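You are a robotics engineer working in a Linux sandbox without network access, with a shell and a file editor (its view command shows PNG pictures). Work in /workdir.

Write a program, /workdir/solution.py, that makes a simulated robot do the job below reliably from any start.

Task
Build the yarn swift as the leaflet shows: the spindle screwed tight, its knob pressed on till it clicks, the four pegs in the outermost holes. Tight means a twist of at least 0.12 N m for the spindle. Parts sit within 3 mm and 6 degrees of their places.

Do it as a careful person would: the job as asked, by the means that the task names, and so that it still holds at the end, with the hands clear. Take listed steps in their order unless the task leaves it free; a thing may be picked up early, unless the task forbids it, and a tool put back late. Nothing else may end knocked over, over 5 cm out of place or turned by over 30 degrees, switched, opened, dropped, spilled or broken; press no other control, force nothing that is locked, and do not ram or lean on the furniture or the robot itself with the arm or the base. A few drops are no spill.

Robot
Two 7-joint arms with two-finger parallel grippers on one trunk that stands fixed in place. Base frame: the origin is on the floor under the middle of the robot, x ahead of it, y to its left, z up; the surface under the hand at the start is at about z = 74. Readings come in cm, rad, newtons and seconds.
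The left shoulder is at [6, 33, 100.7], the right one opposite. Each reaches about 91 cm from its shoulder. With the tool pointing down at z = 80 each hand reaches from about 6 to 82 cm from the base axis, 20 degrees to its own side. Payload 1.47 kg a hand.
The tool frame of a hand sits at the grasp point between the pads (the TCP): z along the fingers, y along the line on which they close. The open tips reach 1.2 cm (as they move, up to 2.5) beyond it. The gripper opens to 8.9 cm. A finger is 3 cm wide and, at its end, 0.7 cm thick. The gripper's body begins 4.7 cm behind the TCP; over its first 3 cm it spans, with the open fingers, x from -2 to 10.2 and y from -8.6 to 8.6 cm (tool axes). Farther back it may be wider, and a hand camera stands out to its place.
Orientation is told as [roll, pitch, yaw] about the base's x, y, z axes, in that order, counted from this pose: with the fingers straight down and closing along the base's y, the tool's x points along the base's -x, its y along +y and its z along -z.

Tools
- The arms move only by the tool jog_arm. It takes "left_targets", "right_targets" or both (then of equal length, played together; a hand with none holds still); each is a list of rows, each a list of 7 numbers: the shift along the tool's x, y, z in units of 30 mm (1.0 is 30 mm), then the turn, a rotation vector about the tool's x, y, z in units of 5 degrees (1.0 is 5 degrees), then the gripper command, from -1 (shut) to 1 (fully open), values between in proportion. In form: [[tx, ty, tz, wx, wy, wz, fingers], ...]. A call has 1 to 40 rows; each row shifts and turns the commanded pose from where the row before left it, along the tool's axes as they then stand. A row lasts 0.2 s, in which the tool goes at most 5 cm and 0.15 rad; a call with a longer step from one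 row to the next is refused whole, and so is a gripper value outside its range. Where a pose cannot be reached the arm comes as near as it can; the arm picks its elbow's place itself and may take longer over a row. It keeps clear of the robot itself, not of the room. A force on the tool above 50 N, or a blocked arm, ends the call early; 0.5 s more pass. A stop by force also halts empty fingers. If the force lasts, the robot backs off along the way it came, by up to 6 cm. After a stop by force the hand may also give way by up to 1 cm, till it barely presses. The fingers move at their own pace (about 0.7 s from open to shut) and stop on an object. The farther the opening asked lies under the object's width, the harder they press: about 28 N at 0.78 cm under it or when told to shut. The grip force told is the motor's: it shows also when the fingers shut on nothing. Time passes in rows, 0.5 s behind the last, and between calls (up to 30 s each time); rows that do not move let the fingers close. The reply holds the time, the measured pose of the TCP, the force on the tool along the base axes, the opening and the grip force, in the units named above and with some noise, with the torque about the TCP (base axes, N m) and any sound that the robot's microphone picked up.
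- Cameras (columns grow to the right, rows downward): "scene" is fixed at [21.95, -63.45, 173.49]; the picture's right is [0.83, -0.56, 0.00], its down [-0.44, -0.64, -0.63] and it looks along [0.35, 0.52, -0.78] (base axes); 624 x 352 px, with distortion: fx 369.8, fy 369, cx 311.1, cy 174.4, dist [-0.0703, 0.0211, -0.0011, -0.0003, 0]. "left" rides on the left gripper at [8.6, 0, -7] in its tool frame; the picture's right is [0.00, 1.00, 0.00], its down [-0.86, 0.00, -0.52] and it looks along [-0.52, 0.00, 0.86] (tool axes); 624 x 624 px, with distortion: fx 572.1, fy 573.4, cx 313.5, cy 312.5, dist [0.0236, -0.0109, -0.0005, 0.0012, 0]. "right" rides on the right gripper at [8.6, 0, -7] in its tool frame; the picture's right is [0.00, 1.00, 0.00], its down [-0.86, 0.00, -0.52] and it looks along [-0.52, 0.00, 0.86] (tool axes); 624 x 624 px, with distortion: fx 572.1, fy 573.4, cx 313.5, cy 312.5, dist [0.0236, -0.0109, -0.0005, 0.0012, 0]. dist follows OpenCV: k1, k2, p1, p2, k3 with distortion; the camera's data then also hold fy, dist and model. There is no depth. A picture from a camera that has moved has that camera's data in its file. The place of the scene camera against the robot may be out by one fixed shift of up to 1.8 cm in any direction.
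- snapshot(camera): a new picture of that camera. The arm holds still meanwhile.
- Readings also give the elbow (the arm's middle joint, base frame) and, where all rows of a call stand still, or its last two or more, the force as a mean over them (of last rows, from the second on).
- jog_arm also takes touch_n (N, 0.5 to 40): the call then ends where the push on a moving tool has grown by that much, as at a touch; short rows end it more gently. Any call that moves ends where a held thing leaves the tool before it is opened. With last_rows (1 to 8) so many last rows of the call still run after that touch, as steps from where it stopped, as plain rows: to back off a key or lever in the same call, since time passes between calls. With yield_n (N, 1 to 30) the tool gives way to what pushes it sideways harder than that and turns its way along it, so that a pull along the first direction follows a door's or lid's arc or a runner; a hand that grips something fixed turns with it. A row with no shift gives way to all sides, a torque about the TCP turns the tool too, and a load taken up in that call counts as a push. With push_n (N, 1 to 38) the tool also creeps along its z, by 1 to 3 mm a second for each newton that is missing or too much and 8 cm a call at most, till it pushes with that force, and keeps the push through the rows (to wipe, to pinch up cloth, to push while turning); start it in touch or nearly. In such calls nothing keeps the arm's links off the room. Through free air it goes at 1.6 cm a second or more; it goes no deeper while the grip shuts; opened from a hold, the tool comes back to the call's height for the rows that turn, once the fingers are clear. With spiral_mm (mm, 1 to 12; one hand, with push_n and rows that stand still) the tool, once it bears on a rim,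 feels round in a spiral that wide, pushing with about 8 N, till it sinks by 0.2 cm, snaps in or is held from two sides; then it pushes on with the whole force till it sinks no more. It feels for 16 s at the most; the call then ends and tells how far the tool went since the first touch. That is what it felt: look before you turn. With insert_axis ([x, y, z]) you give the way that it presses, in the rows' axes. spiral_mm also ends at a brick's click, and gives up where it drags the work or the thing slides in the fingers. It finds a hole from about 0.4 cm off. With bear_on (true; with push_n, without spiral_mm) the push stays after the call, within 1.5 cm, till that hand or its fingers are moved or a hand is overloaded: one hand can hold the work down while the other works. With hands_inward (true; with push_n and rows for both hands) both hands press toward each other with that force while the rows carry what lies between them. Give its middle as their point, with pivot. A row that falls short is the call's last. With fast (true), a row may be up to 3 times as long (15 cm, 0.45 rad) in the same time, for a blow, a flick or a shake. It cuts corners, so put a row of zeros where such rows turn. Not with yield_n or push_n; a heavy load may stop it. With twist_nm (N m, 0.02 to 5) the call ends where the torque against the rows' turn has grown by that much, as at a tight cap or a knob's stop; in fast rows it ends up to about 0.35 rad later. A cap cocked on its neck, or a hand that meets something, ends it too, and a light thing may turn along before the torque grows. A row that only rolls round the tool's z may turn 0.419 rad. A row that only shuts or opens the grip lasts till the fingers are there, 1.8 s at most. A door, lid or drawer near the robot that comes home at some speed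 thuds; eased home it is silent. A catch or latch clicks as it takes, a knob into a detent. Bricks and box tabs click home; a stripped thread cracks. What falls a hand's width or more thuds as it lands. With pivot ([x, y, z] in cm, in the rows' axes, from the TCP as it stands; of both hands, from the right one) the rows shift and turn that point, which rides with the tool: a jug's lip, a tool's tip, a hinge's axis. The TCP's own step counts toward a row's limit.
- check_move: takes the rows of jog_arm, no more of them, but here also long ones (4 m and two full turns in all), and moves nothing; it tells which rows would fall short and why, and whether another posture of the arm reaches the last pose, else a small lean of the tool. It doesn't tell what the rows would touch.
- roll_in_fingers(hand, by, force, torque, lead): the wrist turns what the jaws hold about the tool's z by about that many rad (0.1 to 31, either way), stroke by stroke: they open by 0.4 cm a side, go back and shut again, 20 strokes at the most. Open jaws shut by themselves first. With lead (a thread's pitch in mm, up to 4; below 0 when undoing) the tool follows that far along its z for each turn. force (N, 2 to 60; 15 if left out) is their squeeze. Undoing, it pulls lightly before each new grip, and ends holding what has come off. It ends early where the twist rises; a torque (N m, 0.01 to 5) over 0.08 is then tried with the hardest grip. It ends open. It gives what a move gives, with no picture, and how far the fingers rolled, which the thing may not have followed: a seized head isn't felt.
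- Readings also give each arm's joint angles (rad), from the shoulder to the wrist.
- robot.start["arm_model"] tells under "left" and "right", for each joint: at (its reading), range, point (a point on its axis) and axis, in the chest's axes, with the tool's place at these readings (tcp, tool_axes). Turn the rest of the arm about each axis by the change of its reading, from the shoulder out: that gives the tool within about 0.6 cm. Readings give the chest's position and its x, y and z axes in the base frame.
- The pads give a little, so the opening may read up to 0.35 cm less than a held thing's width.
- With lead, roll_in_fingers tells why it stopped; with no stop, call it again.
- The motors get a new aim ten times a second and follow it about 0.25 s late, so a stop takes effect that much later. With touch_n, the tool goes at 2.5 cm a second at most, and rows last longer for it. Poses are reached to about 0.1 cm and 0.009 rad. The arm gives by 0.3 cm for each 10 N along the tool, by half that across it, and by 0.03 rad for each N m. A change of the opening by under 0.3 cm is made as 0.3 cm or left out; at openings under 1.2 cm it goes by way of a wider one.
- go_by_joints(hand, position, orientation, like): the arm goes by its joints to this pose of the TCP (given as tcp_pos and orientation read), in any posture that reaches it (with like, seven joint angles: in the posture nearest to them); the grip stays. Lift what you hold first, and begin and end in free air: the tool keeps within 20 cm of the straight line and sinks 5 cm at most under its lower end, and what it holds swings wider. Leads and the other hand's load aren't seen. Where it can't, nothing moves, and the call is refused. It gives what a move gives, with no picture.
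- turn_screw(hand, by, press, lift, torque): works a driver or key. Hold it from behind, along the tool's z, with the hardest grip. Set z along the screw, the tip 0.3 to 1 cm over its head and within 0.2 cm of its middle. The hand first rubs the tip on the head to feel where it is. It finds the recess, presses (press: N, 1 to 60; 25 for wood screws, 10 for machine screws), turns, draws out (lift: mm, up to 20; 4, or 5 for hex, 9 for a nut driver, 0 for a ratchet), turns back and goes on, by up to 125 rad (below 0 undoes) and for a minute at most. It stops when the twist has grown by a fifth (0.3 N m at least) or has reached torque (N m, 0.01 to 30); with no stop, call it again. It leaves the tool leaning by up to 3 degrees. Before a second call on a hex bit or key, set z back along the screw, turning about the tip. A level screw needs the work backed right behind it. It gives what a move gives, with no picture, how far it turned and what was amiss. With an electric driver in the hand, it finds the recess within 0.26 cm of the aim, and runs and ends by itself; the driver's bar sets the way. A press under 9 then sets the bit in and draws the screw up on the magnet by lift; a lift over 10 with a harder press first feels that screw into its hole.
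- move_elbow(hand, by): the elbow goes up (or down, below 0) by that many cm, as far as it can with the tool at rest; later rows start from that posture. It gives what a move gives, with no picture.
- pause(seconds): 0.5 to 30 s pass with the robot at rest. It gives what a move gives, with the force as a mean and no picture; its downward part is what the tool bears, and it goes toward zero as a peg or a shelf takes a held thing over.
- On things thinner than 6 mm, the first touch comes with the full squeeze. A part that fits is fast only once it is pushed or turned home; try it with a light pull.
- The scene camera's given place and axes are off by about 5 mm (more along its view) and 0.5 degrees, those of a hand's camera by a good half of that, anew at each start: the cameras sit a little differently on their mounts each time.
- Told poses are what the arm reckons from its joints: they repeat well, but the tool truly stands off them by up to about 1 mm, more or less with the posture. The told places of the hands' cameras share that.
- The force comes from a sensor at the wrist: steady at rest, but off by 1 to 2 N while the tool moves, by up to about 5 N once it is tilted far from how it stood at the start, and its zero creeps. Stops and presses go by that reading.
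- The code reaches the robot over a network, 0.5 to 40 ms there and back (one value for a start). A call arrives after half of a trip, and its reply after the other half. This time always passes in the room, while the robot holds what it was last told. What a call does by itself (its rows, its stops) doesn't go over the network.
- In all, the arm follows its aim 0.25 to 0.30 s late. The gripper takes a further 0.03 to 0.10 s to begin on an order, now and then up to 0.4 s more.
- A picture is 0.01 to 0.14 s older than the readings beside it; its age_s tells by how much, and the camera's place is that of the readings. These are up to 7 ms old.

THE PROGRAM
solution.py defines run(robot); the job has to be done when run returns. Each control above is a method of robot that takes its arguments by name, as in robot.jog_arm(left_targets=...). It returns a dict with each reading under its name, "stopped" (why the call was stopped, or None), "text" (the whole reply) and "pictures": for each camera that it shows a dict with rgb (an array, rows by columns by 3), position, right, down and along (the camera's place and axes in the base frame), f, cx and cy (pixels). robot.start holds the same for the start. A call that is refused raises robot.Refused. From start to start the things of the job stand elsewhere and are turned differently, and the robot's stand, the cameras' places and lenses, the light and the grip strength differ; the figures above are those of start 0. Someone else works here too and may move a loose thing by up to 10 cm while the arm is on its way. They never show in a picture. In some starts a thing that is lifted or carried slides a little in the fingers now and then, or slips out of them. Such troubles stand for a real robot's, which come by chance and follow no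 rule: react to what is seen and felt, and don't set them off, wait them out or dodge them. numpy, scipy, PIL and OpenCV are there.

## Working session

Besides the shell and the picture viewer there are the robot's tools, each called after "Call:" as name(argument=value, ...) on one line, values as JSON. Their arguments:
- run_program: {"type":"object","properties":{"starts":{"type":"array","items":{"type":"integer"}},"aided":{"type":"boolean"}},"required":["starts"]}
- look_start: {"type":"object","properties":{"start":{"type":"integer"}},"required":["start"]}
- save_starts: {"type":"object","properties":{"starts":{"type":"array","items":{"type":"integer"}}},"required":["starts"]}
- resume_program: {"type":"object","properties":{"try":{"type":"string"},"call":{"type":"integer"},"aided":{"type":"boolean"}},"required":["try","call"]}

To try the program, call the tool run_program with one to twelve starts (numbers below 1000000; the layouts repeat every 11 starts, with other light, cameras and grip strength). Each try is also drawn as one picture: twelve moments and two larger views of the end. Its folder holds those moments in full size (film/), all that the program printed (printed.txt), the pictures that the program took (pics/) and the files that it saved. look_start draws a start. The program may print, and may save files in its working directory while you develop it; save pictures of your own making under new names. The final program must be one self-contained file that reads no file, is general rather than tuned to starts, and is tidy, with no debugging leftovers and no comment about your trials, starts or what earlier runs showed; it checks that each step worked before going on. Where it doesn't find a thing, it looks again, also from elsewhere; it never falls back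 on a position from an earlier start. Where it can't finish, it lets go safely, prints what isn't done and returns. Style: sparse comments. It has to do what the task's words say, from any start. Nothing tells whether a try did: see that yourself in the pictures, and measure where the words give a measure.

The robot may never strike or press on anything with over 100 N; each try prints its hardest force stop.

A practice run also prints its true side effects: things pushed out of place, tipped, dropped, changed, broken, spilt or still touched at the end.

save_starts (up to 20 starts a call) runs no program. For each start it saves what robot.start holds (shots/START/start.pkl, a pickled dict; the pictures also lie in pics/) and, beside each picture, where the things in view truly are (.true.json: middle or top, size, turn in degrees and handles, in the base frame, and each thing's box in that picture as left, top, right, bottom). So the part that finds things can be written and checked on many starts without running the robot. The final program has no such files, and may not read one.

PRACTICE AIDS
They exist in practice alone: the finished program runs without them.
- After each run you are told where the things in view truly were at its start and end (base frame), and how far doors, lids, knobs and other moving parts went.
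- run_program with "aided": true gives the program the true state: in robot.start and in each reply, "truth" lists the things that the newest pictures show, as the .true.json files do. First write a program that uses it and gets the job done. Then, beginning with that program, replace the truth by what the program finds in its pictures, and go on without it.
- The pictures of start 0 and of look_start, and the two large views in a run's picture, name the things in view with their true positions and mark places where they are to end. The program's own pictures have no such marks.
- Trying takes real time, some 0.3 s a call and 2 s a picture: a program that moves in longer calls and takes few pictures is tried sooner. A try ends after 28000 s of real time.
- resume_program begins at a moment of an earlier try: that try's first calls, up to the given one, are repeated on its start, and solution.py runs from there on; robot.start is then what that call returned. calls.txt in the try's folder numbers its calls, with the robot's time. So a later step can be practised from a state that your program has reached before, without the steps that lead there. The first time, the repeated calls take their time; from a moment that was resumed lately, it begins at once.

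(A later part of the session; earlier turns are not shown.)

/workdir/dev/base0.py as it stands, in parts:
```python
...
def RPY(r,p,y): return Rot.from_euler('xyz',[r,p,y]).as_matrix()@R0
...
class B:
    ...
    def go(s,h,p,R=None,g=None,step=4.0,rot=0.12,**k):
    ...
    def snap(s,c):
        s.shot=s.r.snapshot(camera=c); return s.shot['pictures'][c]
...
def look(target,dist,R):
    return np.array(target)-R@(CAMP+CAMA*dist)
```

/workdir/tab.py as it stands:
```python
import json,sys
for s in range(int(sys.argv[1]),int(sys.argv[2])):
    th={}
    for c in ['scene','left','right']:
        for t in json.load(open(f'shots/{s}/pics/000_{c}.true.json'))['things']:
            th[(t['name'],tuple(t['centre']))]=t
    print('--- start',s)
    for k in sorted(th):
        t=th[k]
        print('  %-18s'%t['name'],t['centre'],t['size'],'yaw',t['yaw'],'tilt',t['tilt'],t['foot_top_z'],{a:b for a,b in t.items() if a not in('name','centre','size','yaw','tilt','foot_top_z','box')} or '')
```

View /workdir/runs/003_start0/film.png

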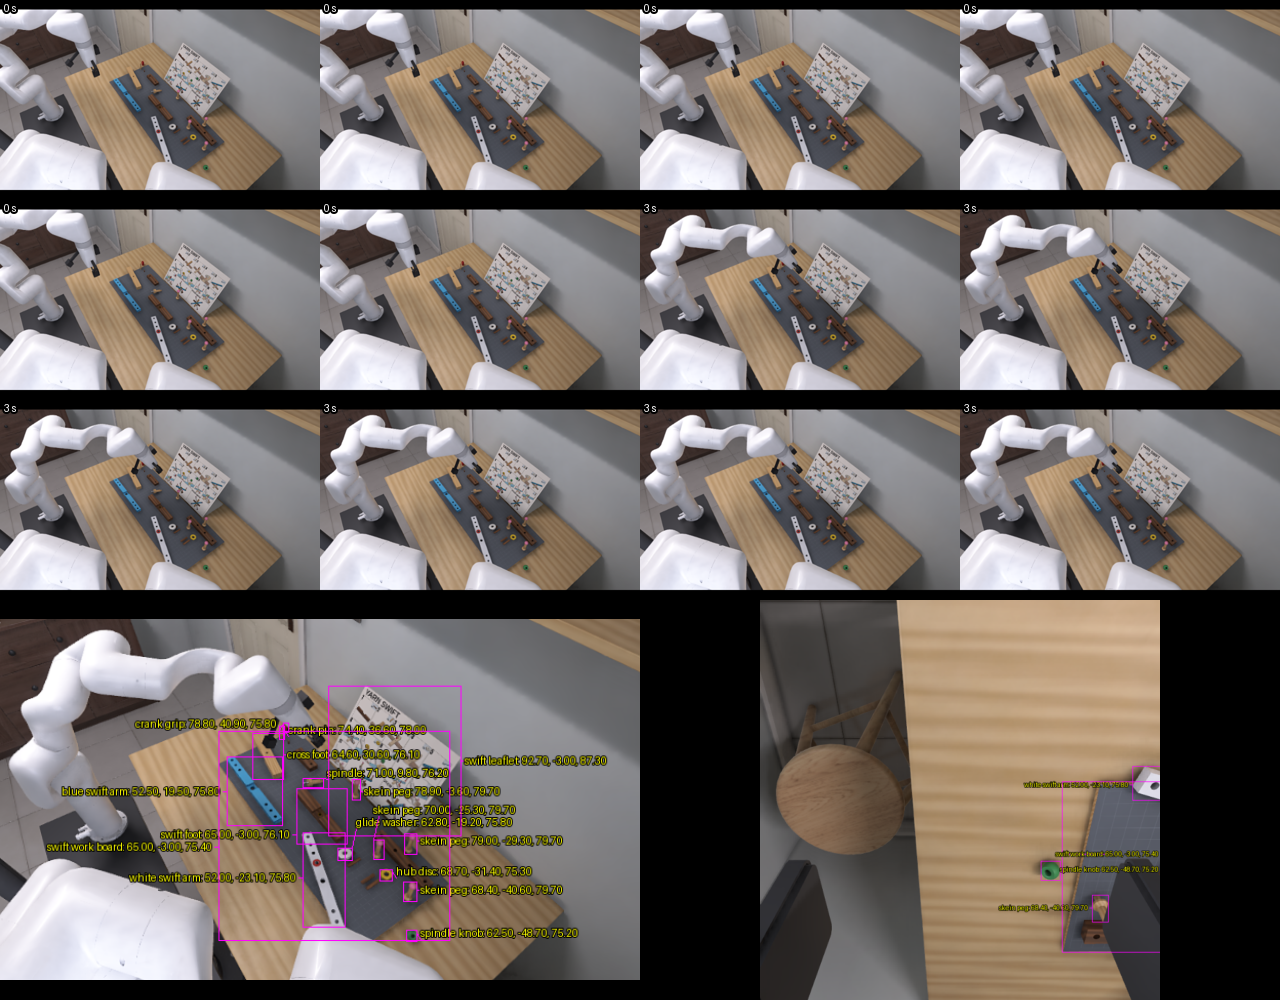

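```bash
cd /workdir; cat dev/base0.py > solution.py; cat >> solution.py <<'E'
def run(robot):
    b=B(robot)
    R=RPY(0,-30*D,0)
    b.go('left',look([91,-3,92],45,R),R)
    b.snap('left')
    for z,x in ((97,95.5),(90,91.5),(83,87)):
      for y in (10,-3,-15):
        b.go('left',look([x,y,z],22,R),R); b.snap('left')
E
```

```text
(no output)
```

Call:
run_program(starts=[0], aided=true)

```text
start 0: the program ran to its end; ended at 12 s after 20 calls; force stops 0; side effects: none; picture: runs/004_start0/film.png
truly, at the start (base frame, cm): cross foot middle [64.6, 30.6, 76.1], turned 80.0 degrees; glide washer middle [62.8, -19.2, 75.8], turned -37.0 degrees; blue swift arm middle [52.5, 19.5, 75.8], turned -90.0 degrees; white swift arm middle [52.0, -23.1, 75.8], turned 72.0 degrees; hub disc middle [68.7, -31.4, 75.3], turned 74.0 degrees; skein peg middle [78.9, -3.6, 79.7], turned -43.0 degrees; skein peg middle [70.0, -25.3, 79.7], turned 75.0 degrees; skein peg middle [79.0, -29.3, 79.7], turned 5.0 degrees; skein peg middle [68.4, -40.6, 79.7], turned -117.0 degrees; crank pin middle [74.4, 36.6, 78.0], turned 73.0 degrees; crank grip middle [78.8, 40.9, 75.8], turned 77.0 degrees; spindle middle [71.0, 9.8, 76.2], turned -13.0 degrees; spindle knob middle [62.5, -48.7, 75.2], turned 168.0 degrees
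truly, at the end (base frame, cm): cross foot middle [64.6, 30.6, 76.1], turned 80.0 degrees; glide washer middle [62.8, -19.2, 75.8], turned -37.0 degrees; blue swift arm middle [52.5, 19.5, 75.8], turned -90.0 degrees; white swift arm middle [52.0, -23.1, 75.8], turned 72.0 degrees; hub disc middle [68.7, -31.4, 75.3], turned 74.0 degrees; skein peg middle [78.9, -3.6, 79.7], turned -43.0 degrees; skein peg middle [70.0, -25.3, 79.7], turned 75.0 degrees; skein peg middle [79.0, -29.3, 79.7], turned 5.0 degrees; skein peg middle [68.4, -40.6, 79.7], turned -117.0 degrees; crank pin middle [74.4, 36.6, 78.0], turned 73.0 degrees; crank grip middle [78.8, 40.9, 75.8], turned 77.0 degrees; spindle middle [71.0, 9.8, 76.2], turned -13.0 degrees; spindle knob middle [62.5, -48.7, 75.2], turned 168.0 degrees; swift leaflet middle [92.7, -3.0, 87.3], turned -90.0 degrees; swift foot middle [65.0, -3.0, 76.1], turned -90.0 degrees; swift work board middle [65.0, -3.0, 75.4], turned -90.0 degrees
go left [ 62.52  -3.   111.95] err [-0.01 -0.04  0.04] rot [ 0.    0.03 -0.11] F [0.2, 0.3, 0.2] w 8.88 None [] 2.4
go left [ 87.17  10.   105.85] err [-7.98 -4.    1.96] rot [-0.1   0.03 -0.17] F [0.2, 0.1, -0.2] w 8.88 None [] 4.2
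go left [ 87.17  -3.   105.85] err [-7.9   8.91  1.83] rot [ 0.    0.03 -0.11] F [-0.5, 0.0, -0.1] w 8.88 None [] 4.9
go left [ 87.17 -15.   105.85] err [-7.92 20.78  1.79] rot [-0.   -0.08 -0.11] F [0.2, 0.0, 0.3] w 8.88 None [] 5.7
go left [83.17 10.   98.85] err [ 0.02  0.02 -0.09] rot [-0.   -0.02 -0.11] F [-0.3, 0.1, -0.5] w 8.88 None [] 7.0
go left [83.17 -3.   98.85] err [ 0.06 10.63  0.12] rot [-0.15 -0.31  0.31] F [-0.4, 0.8, 0.4] w 8.88 None [] 7.7
go left [ 83.17 -15.    98.85] err [-0.16 22.14 -0.1 ] rot [-0.15 -0.08  0.2 ] F [0.2, 0.3, -0.1] w 8.88 None [] 8.4
go left [78.67 10.   91.85] err [-0.   -0.01 -0.  ] rot [-0.15 -0.08  0.2 ] F [-0.3, -0.1, -0.5] w 8.88 None [] 9.8
go left [78.67 -3.   91.85] err [-0.07 -0.01 -0.04] rot [ 0.25 -0.08 -0.14] F [0.4, 0.2, 0.2] w 8.88 None [] 11.5
go left [ 78.67 -15.    91.85] err [-1.500e-01  1.019e+01  1.000e-02] rot [ 0.2  -0.02 -0.17] F [0.7, 0.1, 0.1] w 8.88 None [] 12.4
```

```bash
cd /workdir; ls runs/004_start0/pics/*.png; python3 -c "
import cv2,numpy as np
def L(i,s=1.5): return cv2.resize(cv2.imread(f'runs/004_start0/pics/{i:03d}_left.png')[::-1,::-1],None,fx=s,fy=s,interpolation=cv2.INTER_CUBIC)
cv2.imwrite('v/a.png',np.hstack([L(2),L(4)]))
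cv2.imwrite('v/b.png',np.hstack([L(10),L(16)]))
cv2.imwrite('v/c.png',np.hstack([L(18),L(20)]))
"
```

```text
runs/004_start0/pics/000_left.png
runs/004_start0/pics/000_right.png
runs/004_start0/pics/000_scene.png
runs/004_start0/pics/002_left.png
runs/004_start0/pics/004_left.png
runs/004_start0/pics/006_left.png
runs/004_start0/pics/009_left.png
runs/004_start0/pics/011_left.png
runs/004_start0/pics/013_left.png
runs/004_start0/pics/015_left.png
runs/004_start0/pics/017_left.png
runs/004_start0/pics/020_left.png
runs/004_start0/pics/022_left.png[ WARN:0@0.122] global loadsave.cpp:275 findDecoder imread_('runs/004_start0/pics/010_left.png'): can't open/read file: check file path/integrity
Traceback (most recent call last):
  File "<string>", line 5, in <module>
    cv2.imwrite('v/b.png',np.hstack([L(10),L(16)]))
                                     ~^^^^
  File "<string>", line 3, in L
    def L(i,s=1.5): return cv2.resize(cv2.imread(f'runs/004_start0/pics/{i:03d}_left.png')[::-1,::-1],None,fx=s,fy=s,interpolation=cv2.INTER_CUBIC)
                                      ~~~~~~~~~~~~~~~~~~~~~~~~~~~~~~~~~~~~~~~~~~~~~~~~~~~~^^^^^^^^^^^
TypeError: 'NoneType' object is not subscriptable
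```

View /workdir/v/a.png

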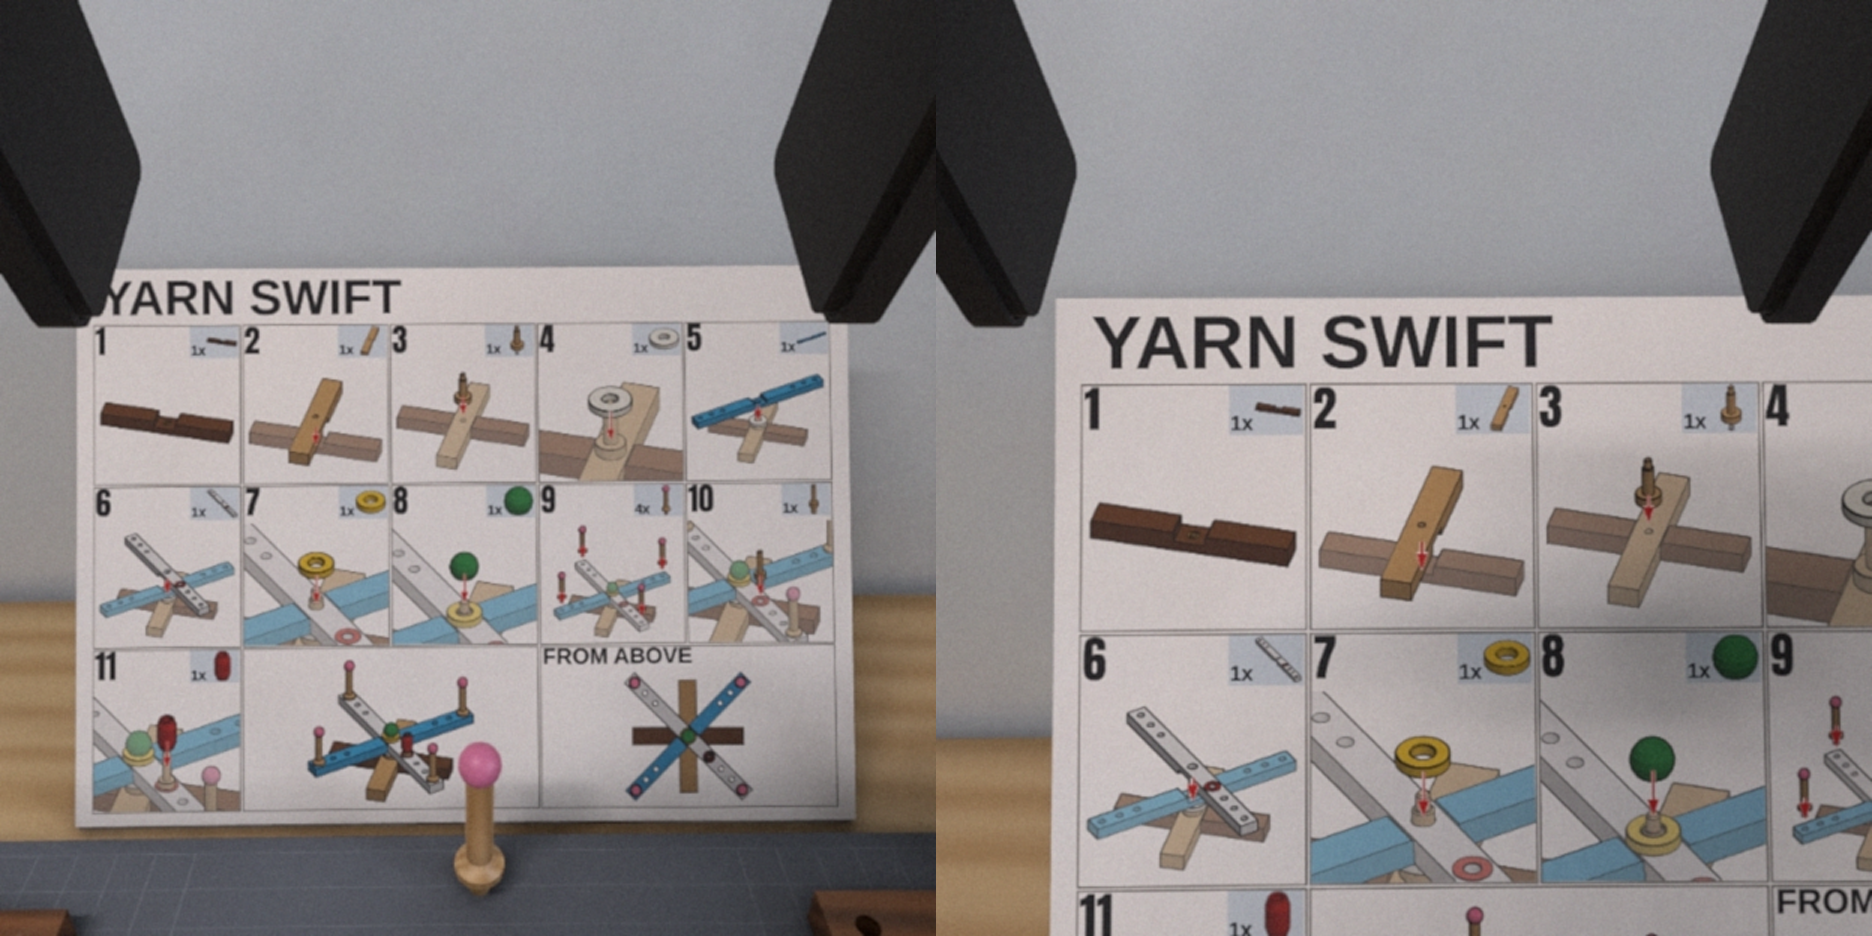

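View /workdir/v/b.png

```text
The path /workdir/v/b.png does not exist. Please provide a valid path.
```

View /workdir/v/c.png

```text
The path /workdir/v/c.png does not exist. Please provide a valid path.
```

```bash
cd /workdir; python3 -c "
import cv2,numpy as np
def L(i,s=1.5): return cv2.resize(cv2.imread(f'runs/004_start0/pics/{i:03d}_left.png')[::-1,::-1],None,fx=s,fy=s,interpolation=cv2.INTER_CUBIC)
cv2.imwrite('v/b.png',np.hstack([L(11),L(17)]))
cv2.imwrite('v/c.png',np.hstack([L(20),L(22)]))
"; cat runs/004_start0/calls.txt | head -30
```

```text
1 2.4 s jog_arm
2 2.4 s snapshot
3 4.2 s jog_arm
4 4.2 s snapshot
5 4.9 s jog_arm
6 4.9 s snapshot
7 5.7 s jog_arm
8 5.7 s snapshot
9 7.0 s jog_arm
10 7.0 s snapshot
11 7.7 s jog_arm
12 7.7 s snapshot
13 8.4 s jog_arm
14 8.4 s snapshot
15 9.8 s jog_arm
16 9.8 s snapshot
17 11.5 s jog_arm
18 11.5 s snapshot
19 12.4 s jog_arm
20 12.4 s snapshot
```

View /workdir/v/b.png

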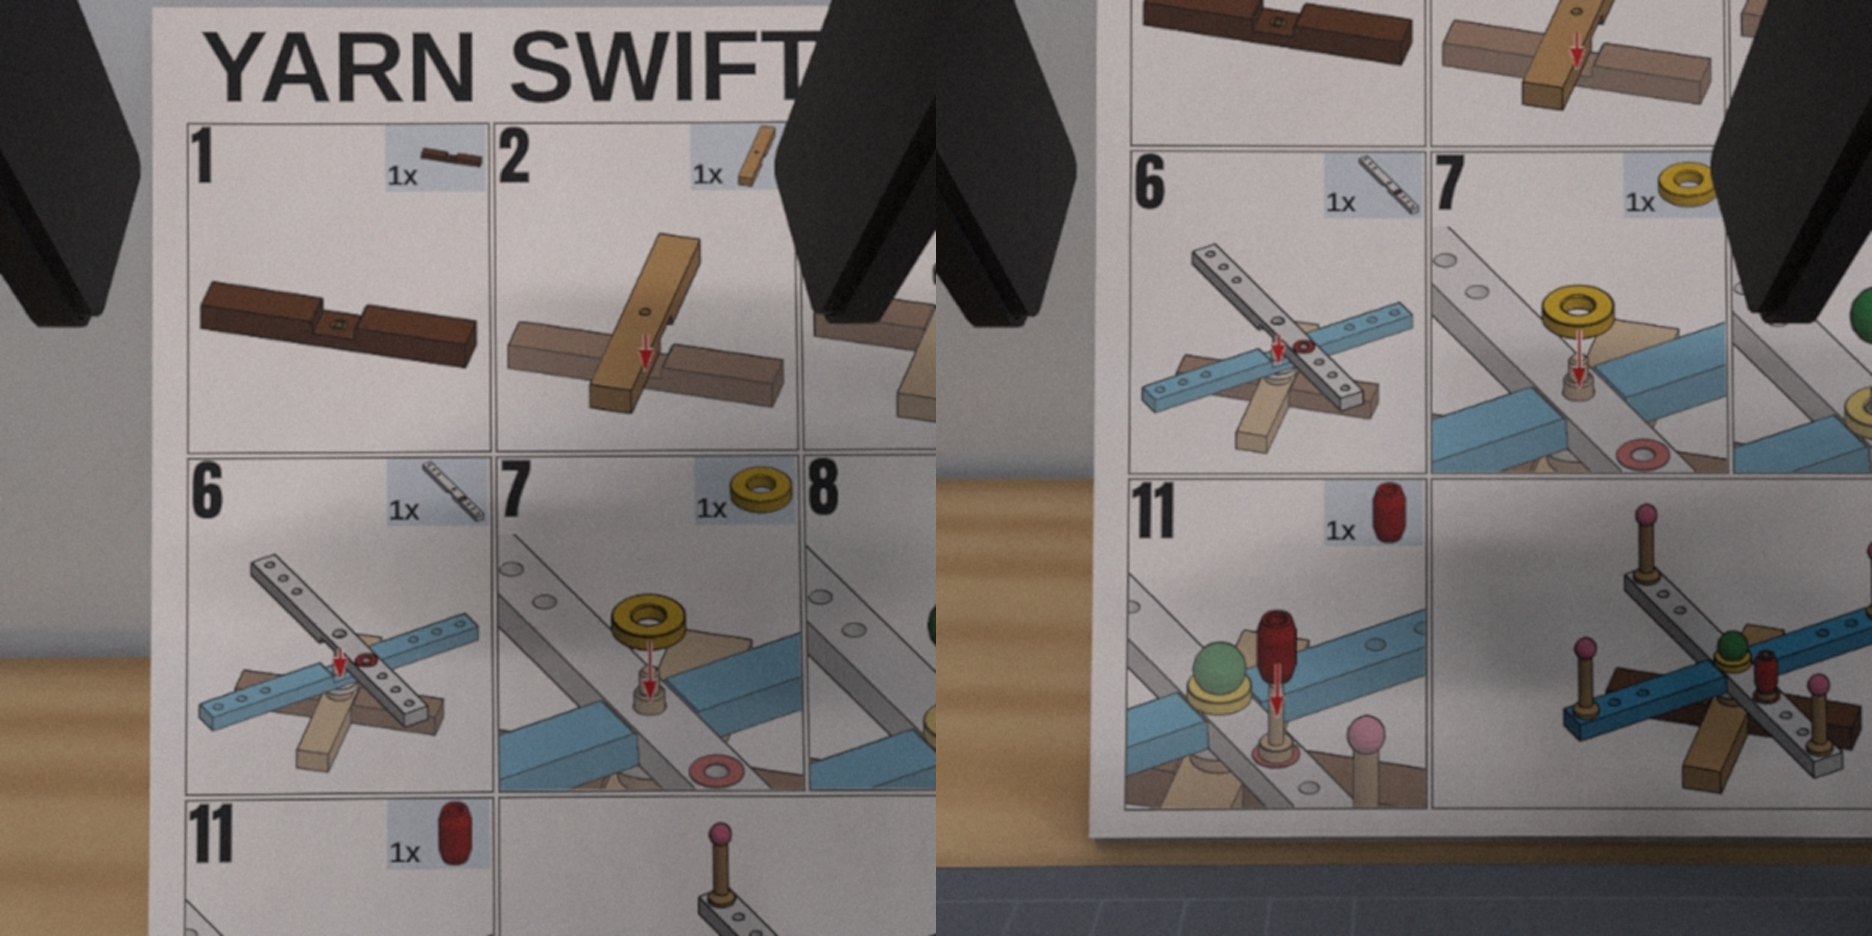

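View /workdir/v/c.png

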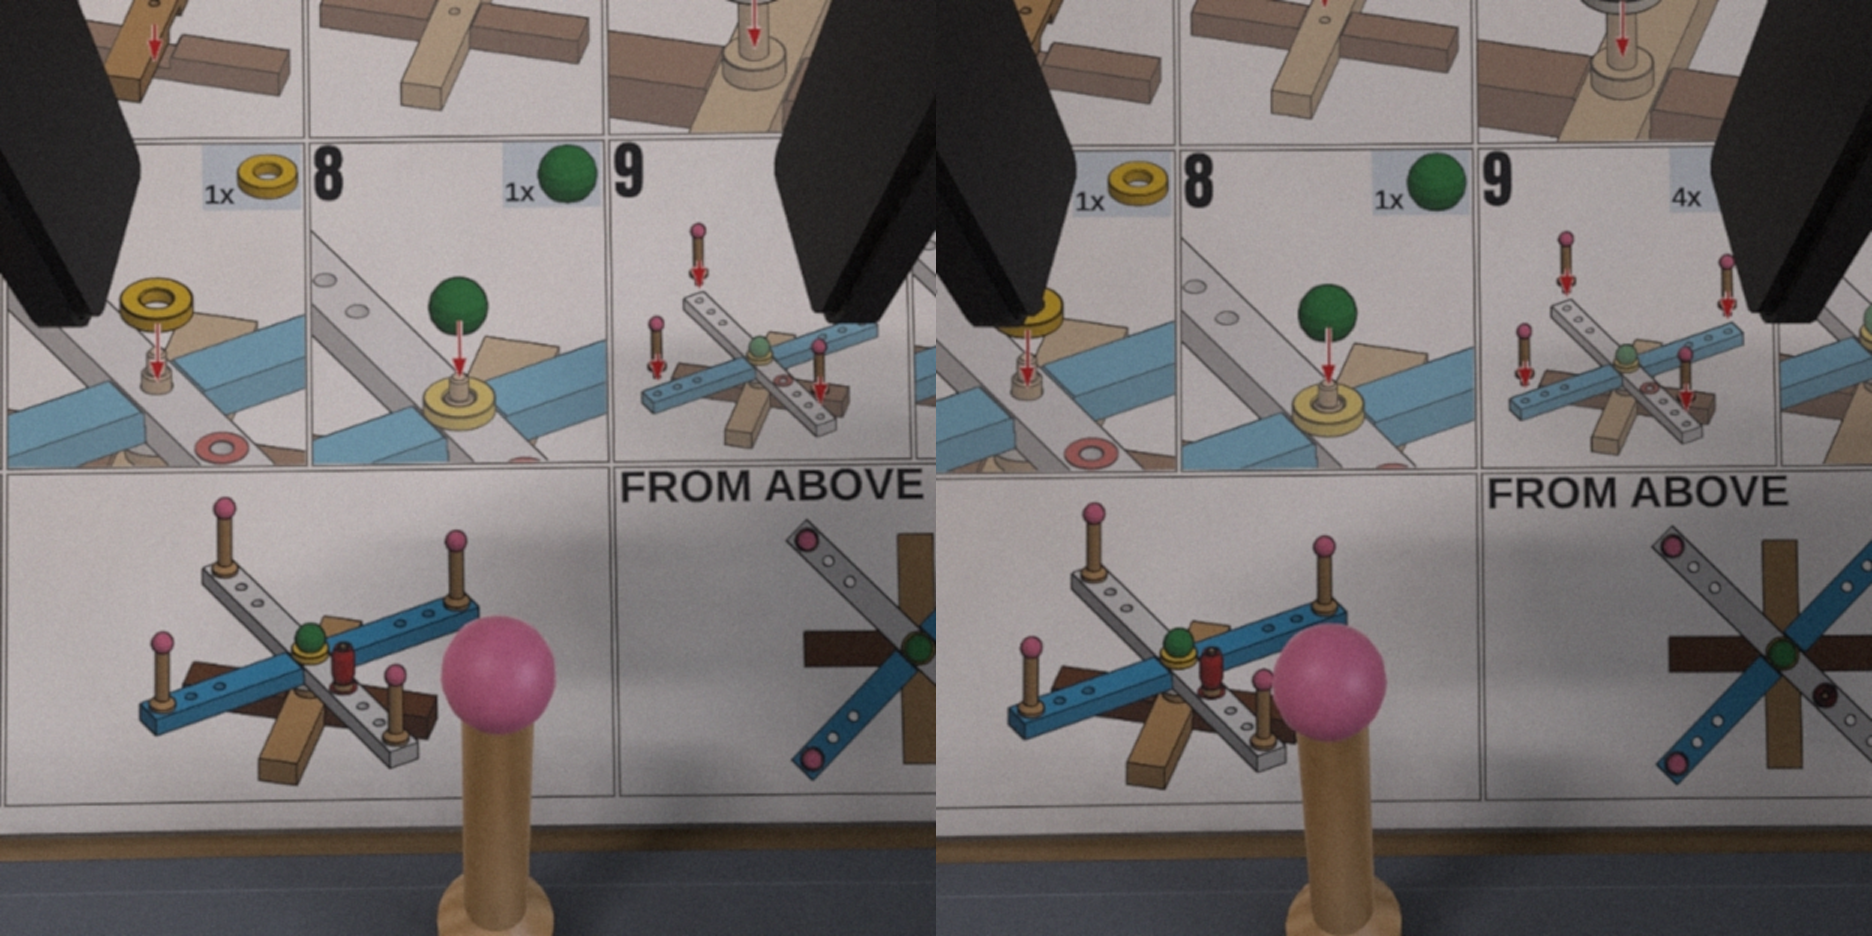

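```bash
cd /workdir
cat dev/base0.py > solution.py; cat >> solution.py <<'E'
def run(robot):
    b=B(robot)
    # does the commanded pose persist?
    R=RPY(0,0,0)
    b.go('left',[40,25,90],R)
    for i in range(4):
        r=robot.jog_arm(left_targets=[[0,0,0,0,0,0,1]]); print(r['left_tcp_pos'],r['left_orientation'])
    for i in range(6):
        r=robot.jog_arm(left_targets=[[0.01,0,0,0,0,0.02,1]]); print(r['left_tcp_pos'],r['left_orientation'])
    b.last=r
    for g in (1,0.6,0.2,-0.1,-0.35,-0.55,-0.75,-1):
        b.go('left',[40,25,78],R,g=g)
        b.last=robot.jog_arm(left_targets=[[0,0,0,0,0,0,g]]*4)
        b.snap('left')
        b.go('left',[40,25,74],R,step=0.2,touch_n=3)
        r=robot.pause(seconds=0.5); print('   g',g,r['left_tcp_pos'],r['left_contact_force'],r['left_width'],r['left_grasp_force'])
        b.last=r
        b.go('left',[40,25,78],R)
    print(b.last['text'])
    r=robot.check_move(left_targets=[[-20,0,0,0,0,0,1]]); print(r)
    r=robot.check_move(left_targets=[[0,0,-3,0,0,0,1],[0,0,0,0,0,20,1]]); print(r)
    r=robot.check_move(left_targets=[[0,0,-3,0,0,0,1],[0,0,0,0,0,-20,1]]); print(r)
E
```

```text
(no output)
```

Call:
run_program(starts=[1])

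```text
start 1: the program ran to its end; ended at 65 s after 62 calls; force stops 0; side effects: none; picture: runs/005_start1/film.png
truly, at the start (base frame, cm): cross foot middle [62.5, 25.0, 76.1], turned -90.0 degrees; glide washer middle [75.1, -9.1, 75.3], turned -67.0 degrees; blue swift arm middle [52.5, 19.5, 75.8], turned -90.0 degrees; white swift arm middle [52.5, -25.5, 75.8], turned -90.0 degrees; hub disc middle [69.8, -34.3, 75.3], turned -147.0 degrees; skein peg middle [70.6, -21.2, 79.7], turned 99.0 degrees; skein peg middle [64.0, -25.3, 76.1], turned -1.0 degrees; skein peg middle [68.0, -26.3, 79.7], turned -89.0 degrees; skein peg middle [68.9, -42.8, 79.7], turned -48.0 degrees; crank pin middle [70.7, 33.8, 78.0], turned -105.0 degrees; crank grip middle [67.2, 28.8, 76.7], turned 107.0 degrees; spindle middle [71.4, 6.6, 76.1], turned -176.0 degrees; spindle knob middle [81.1, -36.8, 76.1], turned -1.0 degrees; swift foot middle [65.0, -3.0, 76.1], turned -90.0 degrees; swift work board middle [65.0, -3.0, 75.4], turned -90.0 degrees
truly, at the end (base frame, cm): cross foot middle [62.5, 25.0, 76.1], turned -90.0 degrees; glide washer middle [75.1, -9.1, 75.3], turned -67.0 degrees; blue swift arm middle [52.5, 19.5, 75.8], turned -90.0 degrees; white swift arm middle [52.5, -25.5, 75.8], turned -90.0 degrees; hub disc middle [69.8, -34.3, 75.3], turned -147.0 degrees; skein peg middle [70.6, -21.2, 79.7], turned 99.0 degrees; skein peg middle [64.0, -25.3, 76.1], turned -1.0 degrees; skein peg middle [68.0, -26.3, 79.7], turned -89.0 degrees; skein peg middle [68.9, -42.8, 79.7], turned -48.0 degrees; crank pin middle [70.7, 33.8, 78.0], turned -105.0 degrees; crank grip middle [67.2, 28.8, 76.7], turned 107.0 degrees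; spindle middle [71.4, 6.6, 76.1], turned -176.0 degrees; spindle knob middle [81.1, -36.8, 76.1], turned -1.0 degrees; swift foot middle [65.0, -3.0, 76.1], turned -90.0 degrees; swift work board middle [65.0, -3.0, 75.4], turned -90.0 degrees
.3, 0.3] w 1.08 stopped in row 9 (left hand): the force on the tool changed by as much as was asked; the commanded pose now lies on the row's line, as far along as the tool got [] 57.0
   g -0.75 [40.01, 24.98, 76.54] [0.1, 0.4, 0.4] 1.08 0.0
go left [40. 25. 78.] err [0.02 0.04 0.04] rot [-0.   -0.11 -0.23] F [0.3, 0.2, 0.0] w 1.08 None [] 58.8
go left [40. 25. 78.] err [-0.07  0.   -0.08] rot [-0.   -0.11 -0.23] F [0.0, 0.2, -0.1] w 0.0 None [] 59.5
go left [40. 25. 74.] err [-0.07 -0.06  2.49] rot [0.   0.   0.29] F [0.4, 0.0, 0.3] w 0.0 stopped in row 9 (left hand): the force on the tool changed by as much as was asked; the commanded pose now lies on the row's line, as far along as the tool got [] 63.3
   g -1 [39.92, 24.94, 76.49] [0.2, -0.1, 0.1] 0.0 19.8
go left [40. 25. 78.] err [0.03 0.02 0.  ] rot [ 0.    0.   -0.29] F [0.2, 0.0, -0.1] w 0.0 None [] 65.2
clock: 65.2
left_tcp_pos: [40.03, 25.02, 78.0]
left_orientation: [0.0, 0.0, -0.005]
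left_contact_force: [0.2, 0.0, -0.1]
left_torque: [0.02, 0.03, -0.01]
left_width: 0.0
left_grasp_force: 19.3
left_joint angles: [0.6, 0.002, -0.37, 2.683, 0.0, 0.459, -2.916]
left_elbow: [11.09, 31.81, 130.01]
right_tcp_pos: [32.66, -62.91, 104.07]
right_orientation: [-0.005, 0.0, -0.009]
right_contact_force: [-0.2, 0.0, 0.0]
right_torque: [-0.01, -0.02, 0.01]
right_width: 8.88
right_grasp_force: 0.0
right_joint angles: [-0.991, -0.272, 0.133, 2.108, 0.033, 1.297, 2.278]
right_elbow: [5.01, -30.21, 130.3]
left joints allow a turn about the tool's z of: [0.0, -5.934]
chest position: [-0.01, 0.01, 100.69]
chest axes: [[1.0, 0.0, 0.0], [0.0, 1.0, 0.0], [0.0, 0.0, 1.0]]
{'stopped': None, 'text': 'left hand would fall short: row 1 (row 1: joint 7 at its end (1 is at the shoulder); short by 22.1 cm and 0.0 rad; no clear posture reaches the last pose from here)', 'left hand would fall short': 'row 1 (row 1: joint 7 at its end (1 is at the shoulder); short by 22.1 cm and 0.0 rad; no clear posture reaches the last pose from here)', 'pictures': {}}
{'stopped': None, 'text': 'left hand would fall short: row 2 (row 2: joint 2, 7 at its end (1 is at the shoulder); short by 0.1 cm and 0.559 rad; another posture of the arm reaches the last pose)', 'left hand would fall short': 'row 2 (row 2: joint 2, 7 at its end (1 is at the shoulder); short by 0.1 cm and 0.559 rad; another posture of the arm reaches the last pose)', 'pictures': {}}
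{'stopped': None, 'text': 'every row is in reach', 'every row is in reach': '', 'pictures': {}}
```

```bash
cd /workdir; grep -v '^go' runs/005_start1/printed.txt | head -22; grep '^go' runs/005_start1/printed.txt | cut -c1-130 | head -8; cat > dev/mont.py <<'E'
import cv2,numpy as np,sys,glob
def mont(files,out,cols=3,size=None,flip=False,crop=None,label=True):
    ims=[]
    for f in files:
        im=cv2.imread(f) if isinstance(f,str) else f
        if crop: im=im[crop[1]:crop[3],crop[0]:crop[2]]
        if flip: im=im[::-1,::-1]
        if size: im=cv2.resize(im,(size,int(size*im.shape[0]/im.shape[1])),interpolation=cv2.INTER_AREA if size<im.shape[1] else cv2.INTER_CUBIC)
        im=np.ascontiguousarray(im)
        if label and isinstance(f,str): cv2.putText(im,f.split('/')[-1][:-4],(4,14),0,0.5,(0,255,255),1)
        ims.append(im)
    H=max(i.shape[0] for i in ims); W=max(i.shape[1] for i in ims)
    ims=[cv2.copyMakeBorder(i,0,H-i.shape[0],0,W-i.shape[1],cv2.BORDER_CONSTANT) for i in ims]
    while len(ims)%cols: ims.append(np.zeros_like(ims[0]))
    cv2.imwrite(out,np.vstack([np.hstack(ims[i:i+cols]) for i in range(0,len(ims),cols)]))
if __name__=='__main__':
    mont(sys.argv[4:],sys.argv[1],int(sys.argv[2]),int(sys.argv[3]))
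E
python3 dev/mont.py v/a.png 4 400 $(ls runs/005_start1/pics/*_left.png | tail -8)
```

```text
[39.98, 25.01, 89.99] [0.0, 0.0, -0.003]
[39.99, 25.01, 89.99] [0.0, 0.0, -0.003]
[39.98, 25.01, 89.99] [0.0, 0.0, -0.003]
[39.99, 25.01, 89.99] [0.0, 0.0, -0.003]
[39.98, 25.01, 89.99] [0.0, 0.0, -0.003]
[39.99, 25.01, 89.99] [0.0, 0.0, -0.003]
[39.99, 25.01, 89.99] [0.0, 0.0, -0.003]
[39.92, 24.93, 89.99] [0.0, 0.0, -0.003]
[39.84, 25.0, 89.98] [0.0, 0.0, -0.012]
[39.85, 24.99, 89.98] [0.0, 0.0, -0.012]
   g 1 [39.96, 24.93, 75.26] [0.1, 0.2, 0.1] 8.88 0.3
   g 0.6 [39.93, 25.04, 75.89] [0.3, 0.1, -0.2] 7.08 0.0
   g 0.2 [40.02, 24.9, 76.31] [0.3, -0.2, 0.0] 5.28 0.0
   g -0.1 [40.07, 24.92, 76.44] [0.3, 0.1, 0.1] 4.0 0.0
   g -0.35 [40.08, 24.97, 76.55] [0.3, 0.1, 0.7] 2.88 0.0
   g -0.55 [40.01, 25.03, 76.55] [-0.1, 0.0, 0.3] 1.99 0.1
   g -0.75 [40.01, 24.98, 76.54] [0.1, 0.4, 0.4] 1.08 0.0
   g -1 [39.92, 24.94, 76.49] [0.2, -0.1, 0.1] 0.0 19.8
clock: 65.2
left_tcp_pos: [40.03, 25.02, 78.0]
left_orientation: [0.0, 0.0, -0.005]
left_contact_force: [0.2, 0.0, -0.1]
go left [40. 25. 90.] err [ 0.    0.02 -0.02] rot [-0.11  0.   -0.06] F [0.2, -0.2, 0.2] w 8.88 None [] 1.4
go left [40. 25. 78.] err [0.04 0.02 0.06] rot [ 0.11  0.11 -0.11] F [-0.2, 0.2, -0.1] w 8.88 None [] 9.9
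go left [40. 25. 74.] err [-0.02 -0.07  1.26] rot [ 0.   -0.11  0.11] F [0.3, 0.1, 0.3] w 8.88 stopped in row 16 (left hand): the 
go left [40. 25. 78.] err [ 0.08 -0.04  0.  ] rot [ 0.   -0.11  0.11] F [0.1, 0.1, -0.3] w 8.88 None [] 17.6
go left [40. 25. 78.] err [-0.09  0.08 -0.01] rot [-0.29  0.29  0.12] F [0.1, 0.3, -0.1] w 7.08 None [] 19.6
go left [40. 25. 74.] err [-0.06  0.04  1.89] rot [-0.29  0.29  0.  ] F [0.1, 0.2, 0.5] w 7.08 stopped in row 13 (left hand): the 
go left [40. 25. 78.] err [ 0.04  0.13 -0.02] rot [ 0.11 -0.11  0.11] F [0.3, 0.0, -0.1] w 7.08 None [] 25.9
go left [40. 25. 78.] err [-0.01 -0.07  0.07] rot [-0.29  0.29 -0.4 ] F [0.3, 0.1, 0.0] w 5.28 None [] 27.1
```

View /workdir/v/a.png

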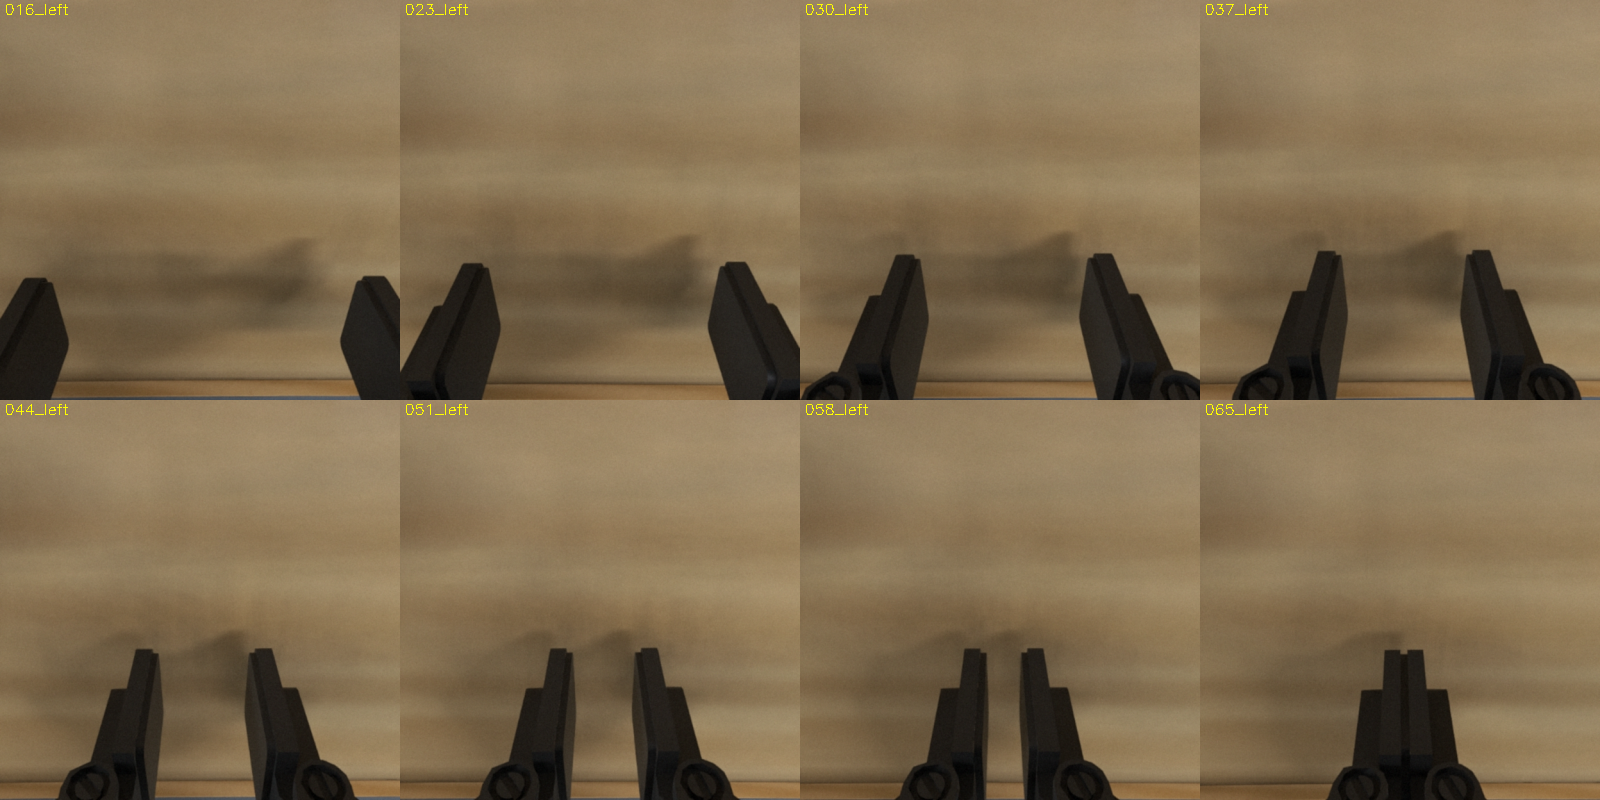

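```bash
cd /workdir
cat > dev/base1.py <<'E'
import numpy as np, cv2, time, pickle
from scipy.spatial.transform import Rotation as Rot
D=np.pi/180
R0=np.diag([-1.,1,-1])
def RPY(r,p,y): return Rot.from_euler('xyz',[r,p,y]).as_matrix()@R0
def rv(v): return Rot.from_rotvec(v).as_matrix()
def lg(R): return Rot.from_matrix(R).as_rotvec()
class Kin:
    def __init__(s,m,origin):
        s.at=np.array(m['at']); s.lo,s.hi=np.array(m['range']).T
        s.pt=np.array(m['point'])+origin; a=np.array(m['axis']); s.ax=a/np.linalg.norm(a,axis=1)[:,None]
        s.p=np.array(m['tcp'])+origin; s.R=rv(lg(np.array(m['tool_axes']).T))
        s.K=np.array([np.cross(np.eye(3),a) for a in s.ax])
    def fk(s,q):
        d=q-s.at; n=len(q); R=np.tile(np.eye(3),(n,1,1)); t=np.zeros((n,3)); P=[];A=[]
        for i in range(7):
            P.append(R@s.pt[i]+t); A.append(R@s.ax[i])
            E=np.eye(3)+np.sin(d[:,i])[:,None,None]*s.K[i]+(1-np.cos(d[:,i]))[:,None,None]*(s.K[i]@s.K[i])
            R=R@E; t=P[-1]-R@s.pt[i]
        return R@s.p+t,R@s.R,np.stack(P,1),np.stack(A,1)
    def ik(s,p,R,q,it=60):
        q=np.array(q,float)
        for _ in range(it):
            a,B,P,A=s.fk(q)
            e=np.hstack([(p-a)/30,lg(R@B.transpose(0,2,1))])
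            J=np.concatenate([np.cross(A,a[:,None]-P)/30,A],2)
            dq=(J@np.linalg.solve(J.transpose(0,2,1)@J+0.003*np.eye(6),e[...,None]))[...,0]
            q=np.clip(q+dq/np.maximum(1,np.abs(dq).max(1)/0.4)[:,None],s.lo+0.05,s.hi-0.05)
        return q,np.linalg.norm(e,axis=1)
class H:
    def __init__(s,robot,h):
        s.r=robot; s.h=h; s.last=robot.start; s.g=1.; s.sync()
        s.kin=Kin(robot.start['arm_model'][h],np.array(robot.start['chest position'])) if 'arm_model' in robot.start else None
        s.log=[]
    def pose(s): return np.array(s.last[s.h+'_tcp_pos'],float), RPY(*s.last[s.h+'_orientation'])
    def sync(s): s.p,s.R=s.pose()
    @property
    def q(s): return np.array(s.last[s.h+'_joint angles'])
    def rows(s,p,R,g,step,rot):
        w=lg(s.R.T@R)
        n=int(max(1,np.ceil(np.linalg.norm(p-s.p)/step),np.ceil(np.linalg.norm(w)/rot)))
        return [[float(x) for x in (*((s.R@rv(w*i/n)).T@(p-s.p)/n/3),*(w/n/(5*D)),g)] for i in range(n)]
    def go(s,p,R=None,g=None,step=4.0,rot=0.12,still=0,v=True,**k):
        p=np.array(p,float)
        if R is None: R=s.R
        if g is not None: s.g=g
        rows=s.rows(p,R,s.g,step,rot)+[[0,0,0,0,0,0,s.g]]*still
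        for i in range(0,len(rows),40):
            s.last=s.r.jog_arm(**{s.h+'_targets':rows[i:i+40]},**k)
            if s.last['stopped']: break
        q,Q=s.pose()
        if s.last['stopped'] or np.linalg.norm(q-p)>0.6: s.sync()
        else: s.p,s.R=p,R
        if v: print('go',s.h,np.round(p,2),'err',np.round(q-p,2),'rot',np.round(lg(Q@R.T)/D,2),'F',s.last[s.h+'_contact_force'],'w',s.last[s.h+'_width'],(s.last['stopped'] or '')[:60])
        return s.last
    def reach(s,p,R):
        p=np.array(p,float)
        seeds=np.tile(s.q,(3,1)); seeds[1,6]=0; seeds[2,6]=-seeds[0,6]
        q,e=s.kin.ik(p,R,seeds)
        if e.min()>0.003: print('no ik',s.h,np.round(p,1),e.min()); return False
        t=s.r.check_move(**{s.h+'_targets':s.rows(p,R,s.g,4,0.12)[:40]})['text']
        if 'every row' in t: s.go(p,R); return True
        try: s.last=s.r.go_by_joints(hand=s.h,position=[float(x) for x in p],orientation=[float(x) for x in Rot.from_matrix(R@R0).as_euler('xyz')],like=[float(x) for x in q[np.argmin(e)]])
        except s.r.Refused as x: print('refused',x); return False
        s.p,s.R=p,R
        q,Q=s.pose(); print('joints',s.h,np.round(p,2),'err',np.round(q-p,2),'rot',np.round(lg(Q@R.T)/D,2),s.last['stopped'])
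        return True
    def snap(s,tag=''):
        r=s.r.snapshot(camera=s.h); pic=r['pictures'][s.h]
        s.log.append(dict(pic=pic,tag=tag,hand=s.h,pose=s.pose(),q=s.q,w=s.last[s.h+'_width'],truth=r.get('truth')))
        return pic
CAMP=np.array([8.6,0,-7.]); CAMA=np.array([-0.5175,0,0.8558])
def look(target,dist,R): return np.array(target)-R@(CAMP+CAMA*dist)
def find(robot,name): return [np.array(t['centre']) for t in (robot.start['truth']['things'] if isinstance(robot.start['truth'],dict) else robot.start['truth']) if t['name']==name]
E
cat dev/base1.py > solution.py; cat >> solution.py <<'E'
def run(robot):
    L,Rr=H(robot,'left'),H(robot,'right')
    def views(h,name,c,specs):
        for yaw,pitch,dist in specs:
            R=RPY(0,pitch*D,yaw*D); p=look(c,dist,R)
            h.go([*h.p[:2],max(h.p[2],95)],v=False)
            if h.reach([*p[:2],max(p[2],95)],R):
                h.go(p,R); h.snap(name)
        h.go([*h.p[:2],max(h.p[2],95)],v=False)
    for g in (0.5,0,-0.5,-1,1):
        for h in (L,Rr):
            h.go(h.p,g=g,still=4); h.snap('fingers')
    views(L,'blue',[52.5,19.5,76],[(0,0,25),(0,31,22),(90,0,25),(180,0,25),(180,25,22),(270,0,25),(180,0,45)])
    views(L,'blue end',[52.5,32,76],[(180,31,19)])
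    views(L,'cross',[62.5,25,76],[(180,31,22),(180,0,25),(90,0,25),(0,-20,25)])
    views(L,'crank',[69,31.5,77],[(180,31,22),(180,0,25),(90,-10,25),(0,-20,25),(270,-10,25)])
    views(L,'spindle',[71.4,6.6,76],[(150,31,17),(150,10,21),(60,0,21),(0,-20,22)])
    views(L,'foot',[65,-3,76],[(150,31,18),(150,10,22),(0,-20,24)])
    L.reach([40,35,105],RPY(0,0,90*D))
    views(Rr,'white',[52.5,-25.5,76],[(0,0,25),(0,31,22),(-90,0,25),(-180,0,25),(-180,31,20),(-270,0,25),(-180,0,45)])
    views(Rr,'washer',[75.1,-9.1,75],[(-160,31,17),(0,-20,24)])
    views(Rr,'peg',[64,-25.3,76],[(-180,31,23),(0,-20,28),(-90,0,28)])
    views(Rr,'disc',[69.8,-34.3,75],[(-180,31,23),(0,-20,28),(-90,0,28)])
    views(Rr,'knob',[81.1,-36.8,76],[(-180,31,23),(0,-25,28),(-180,45,23)])
    pickle.dump(L.log+Rr.log,open('log.pkl','wb'))
E
```

```text
(no output)
```

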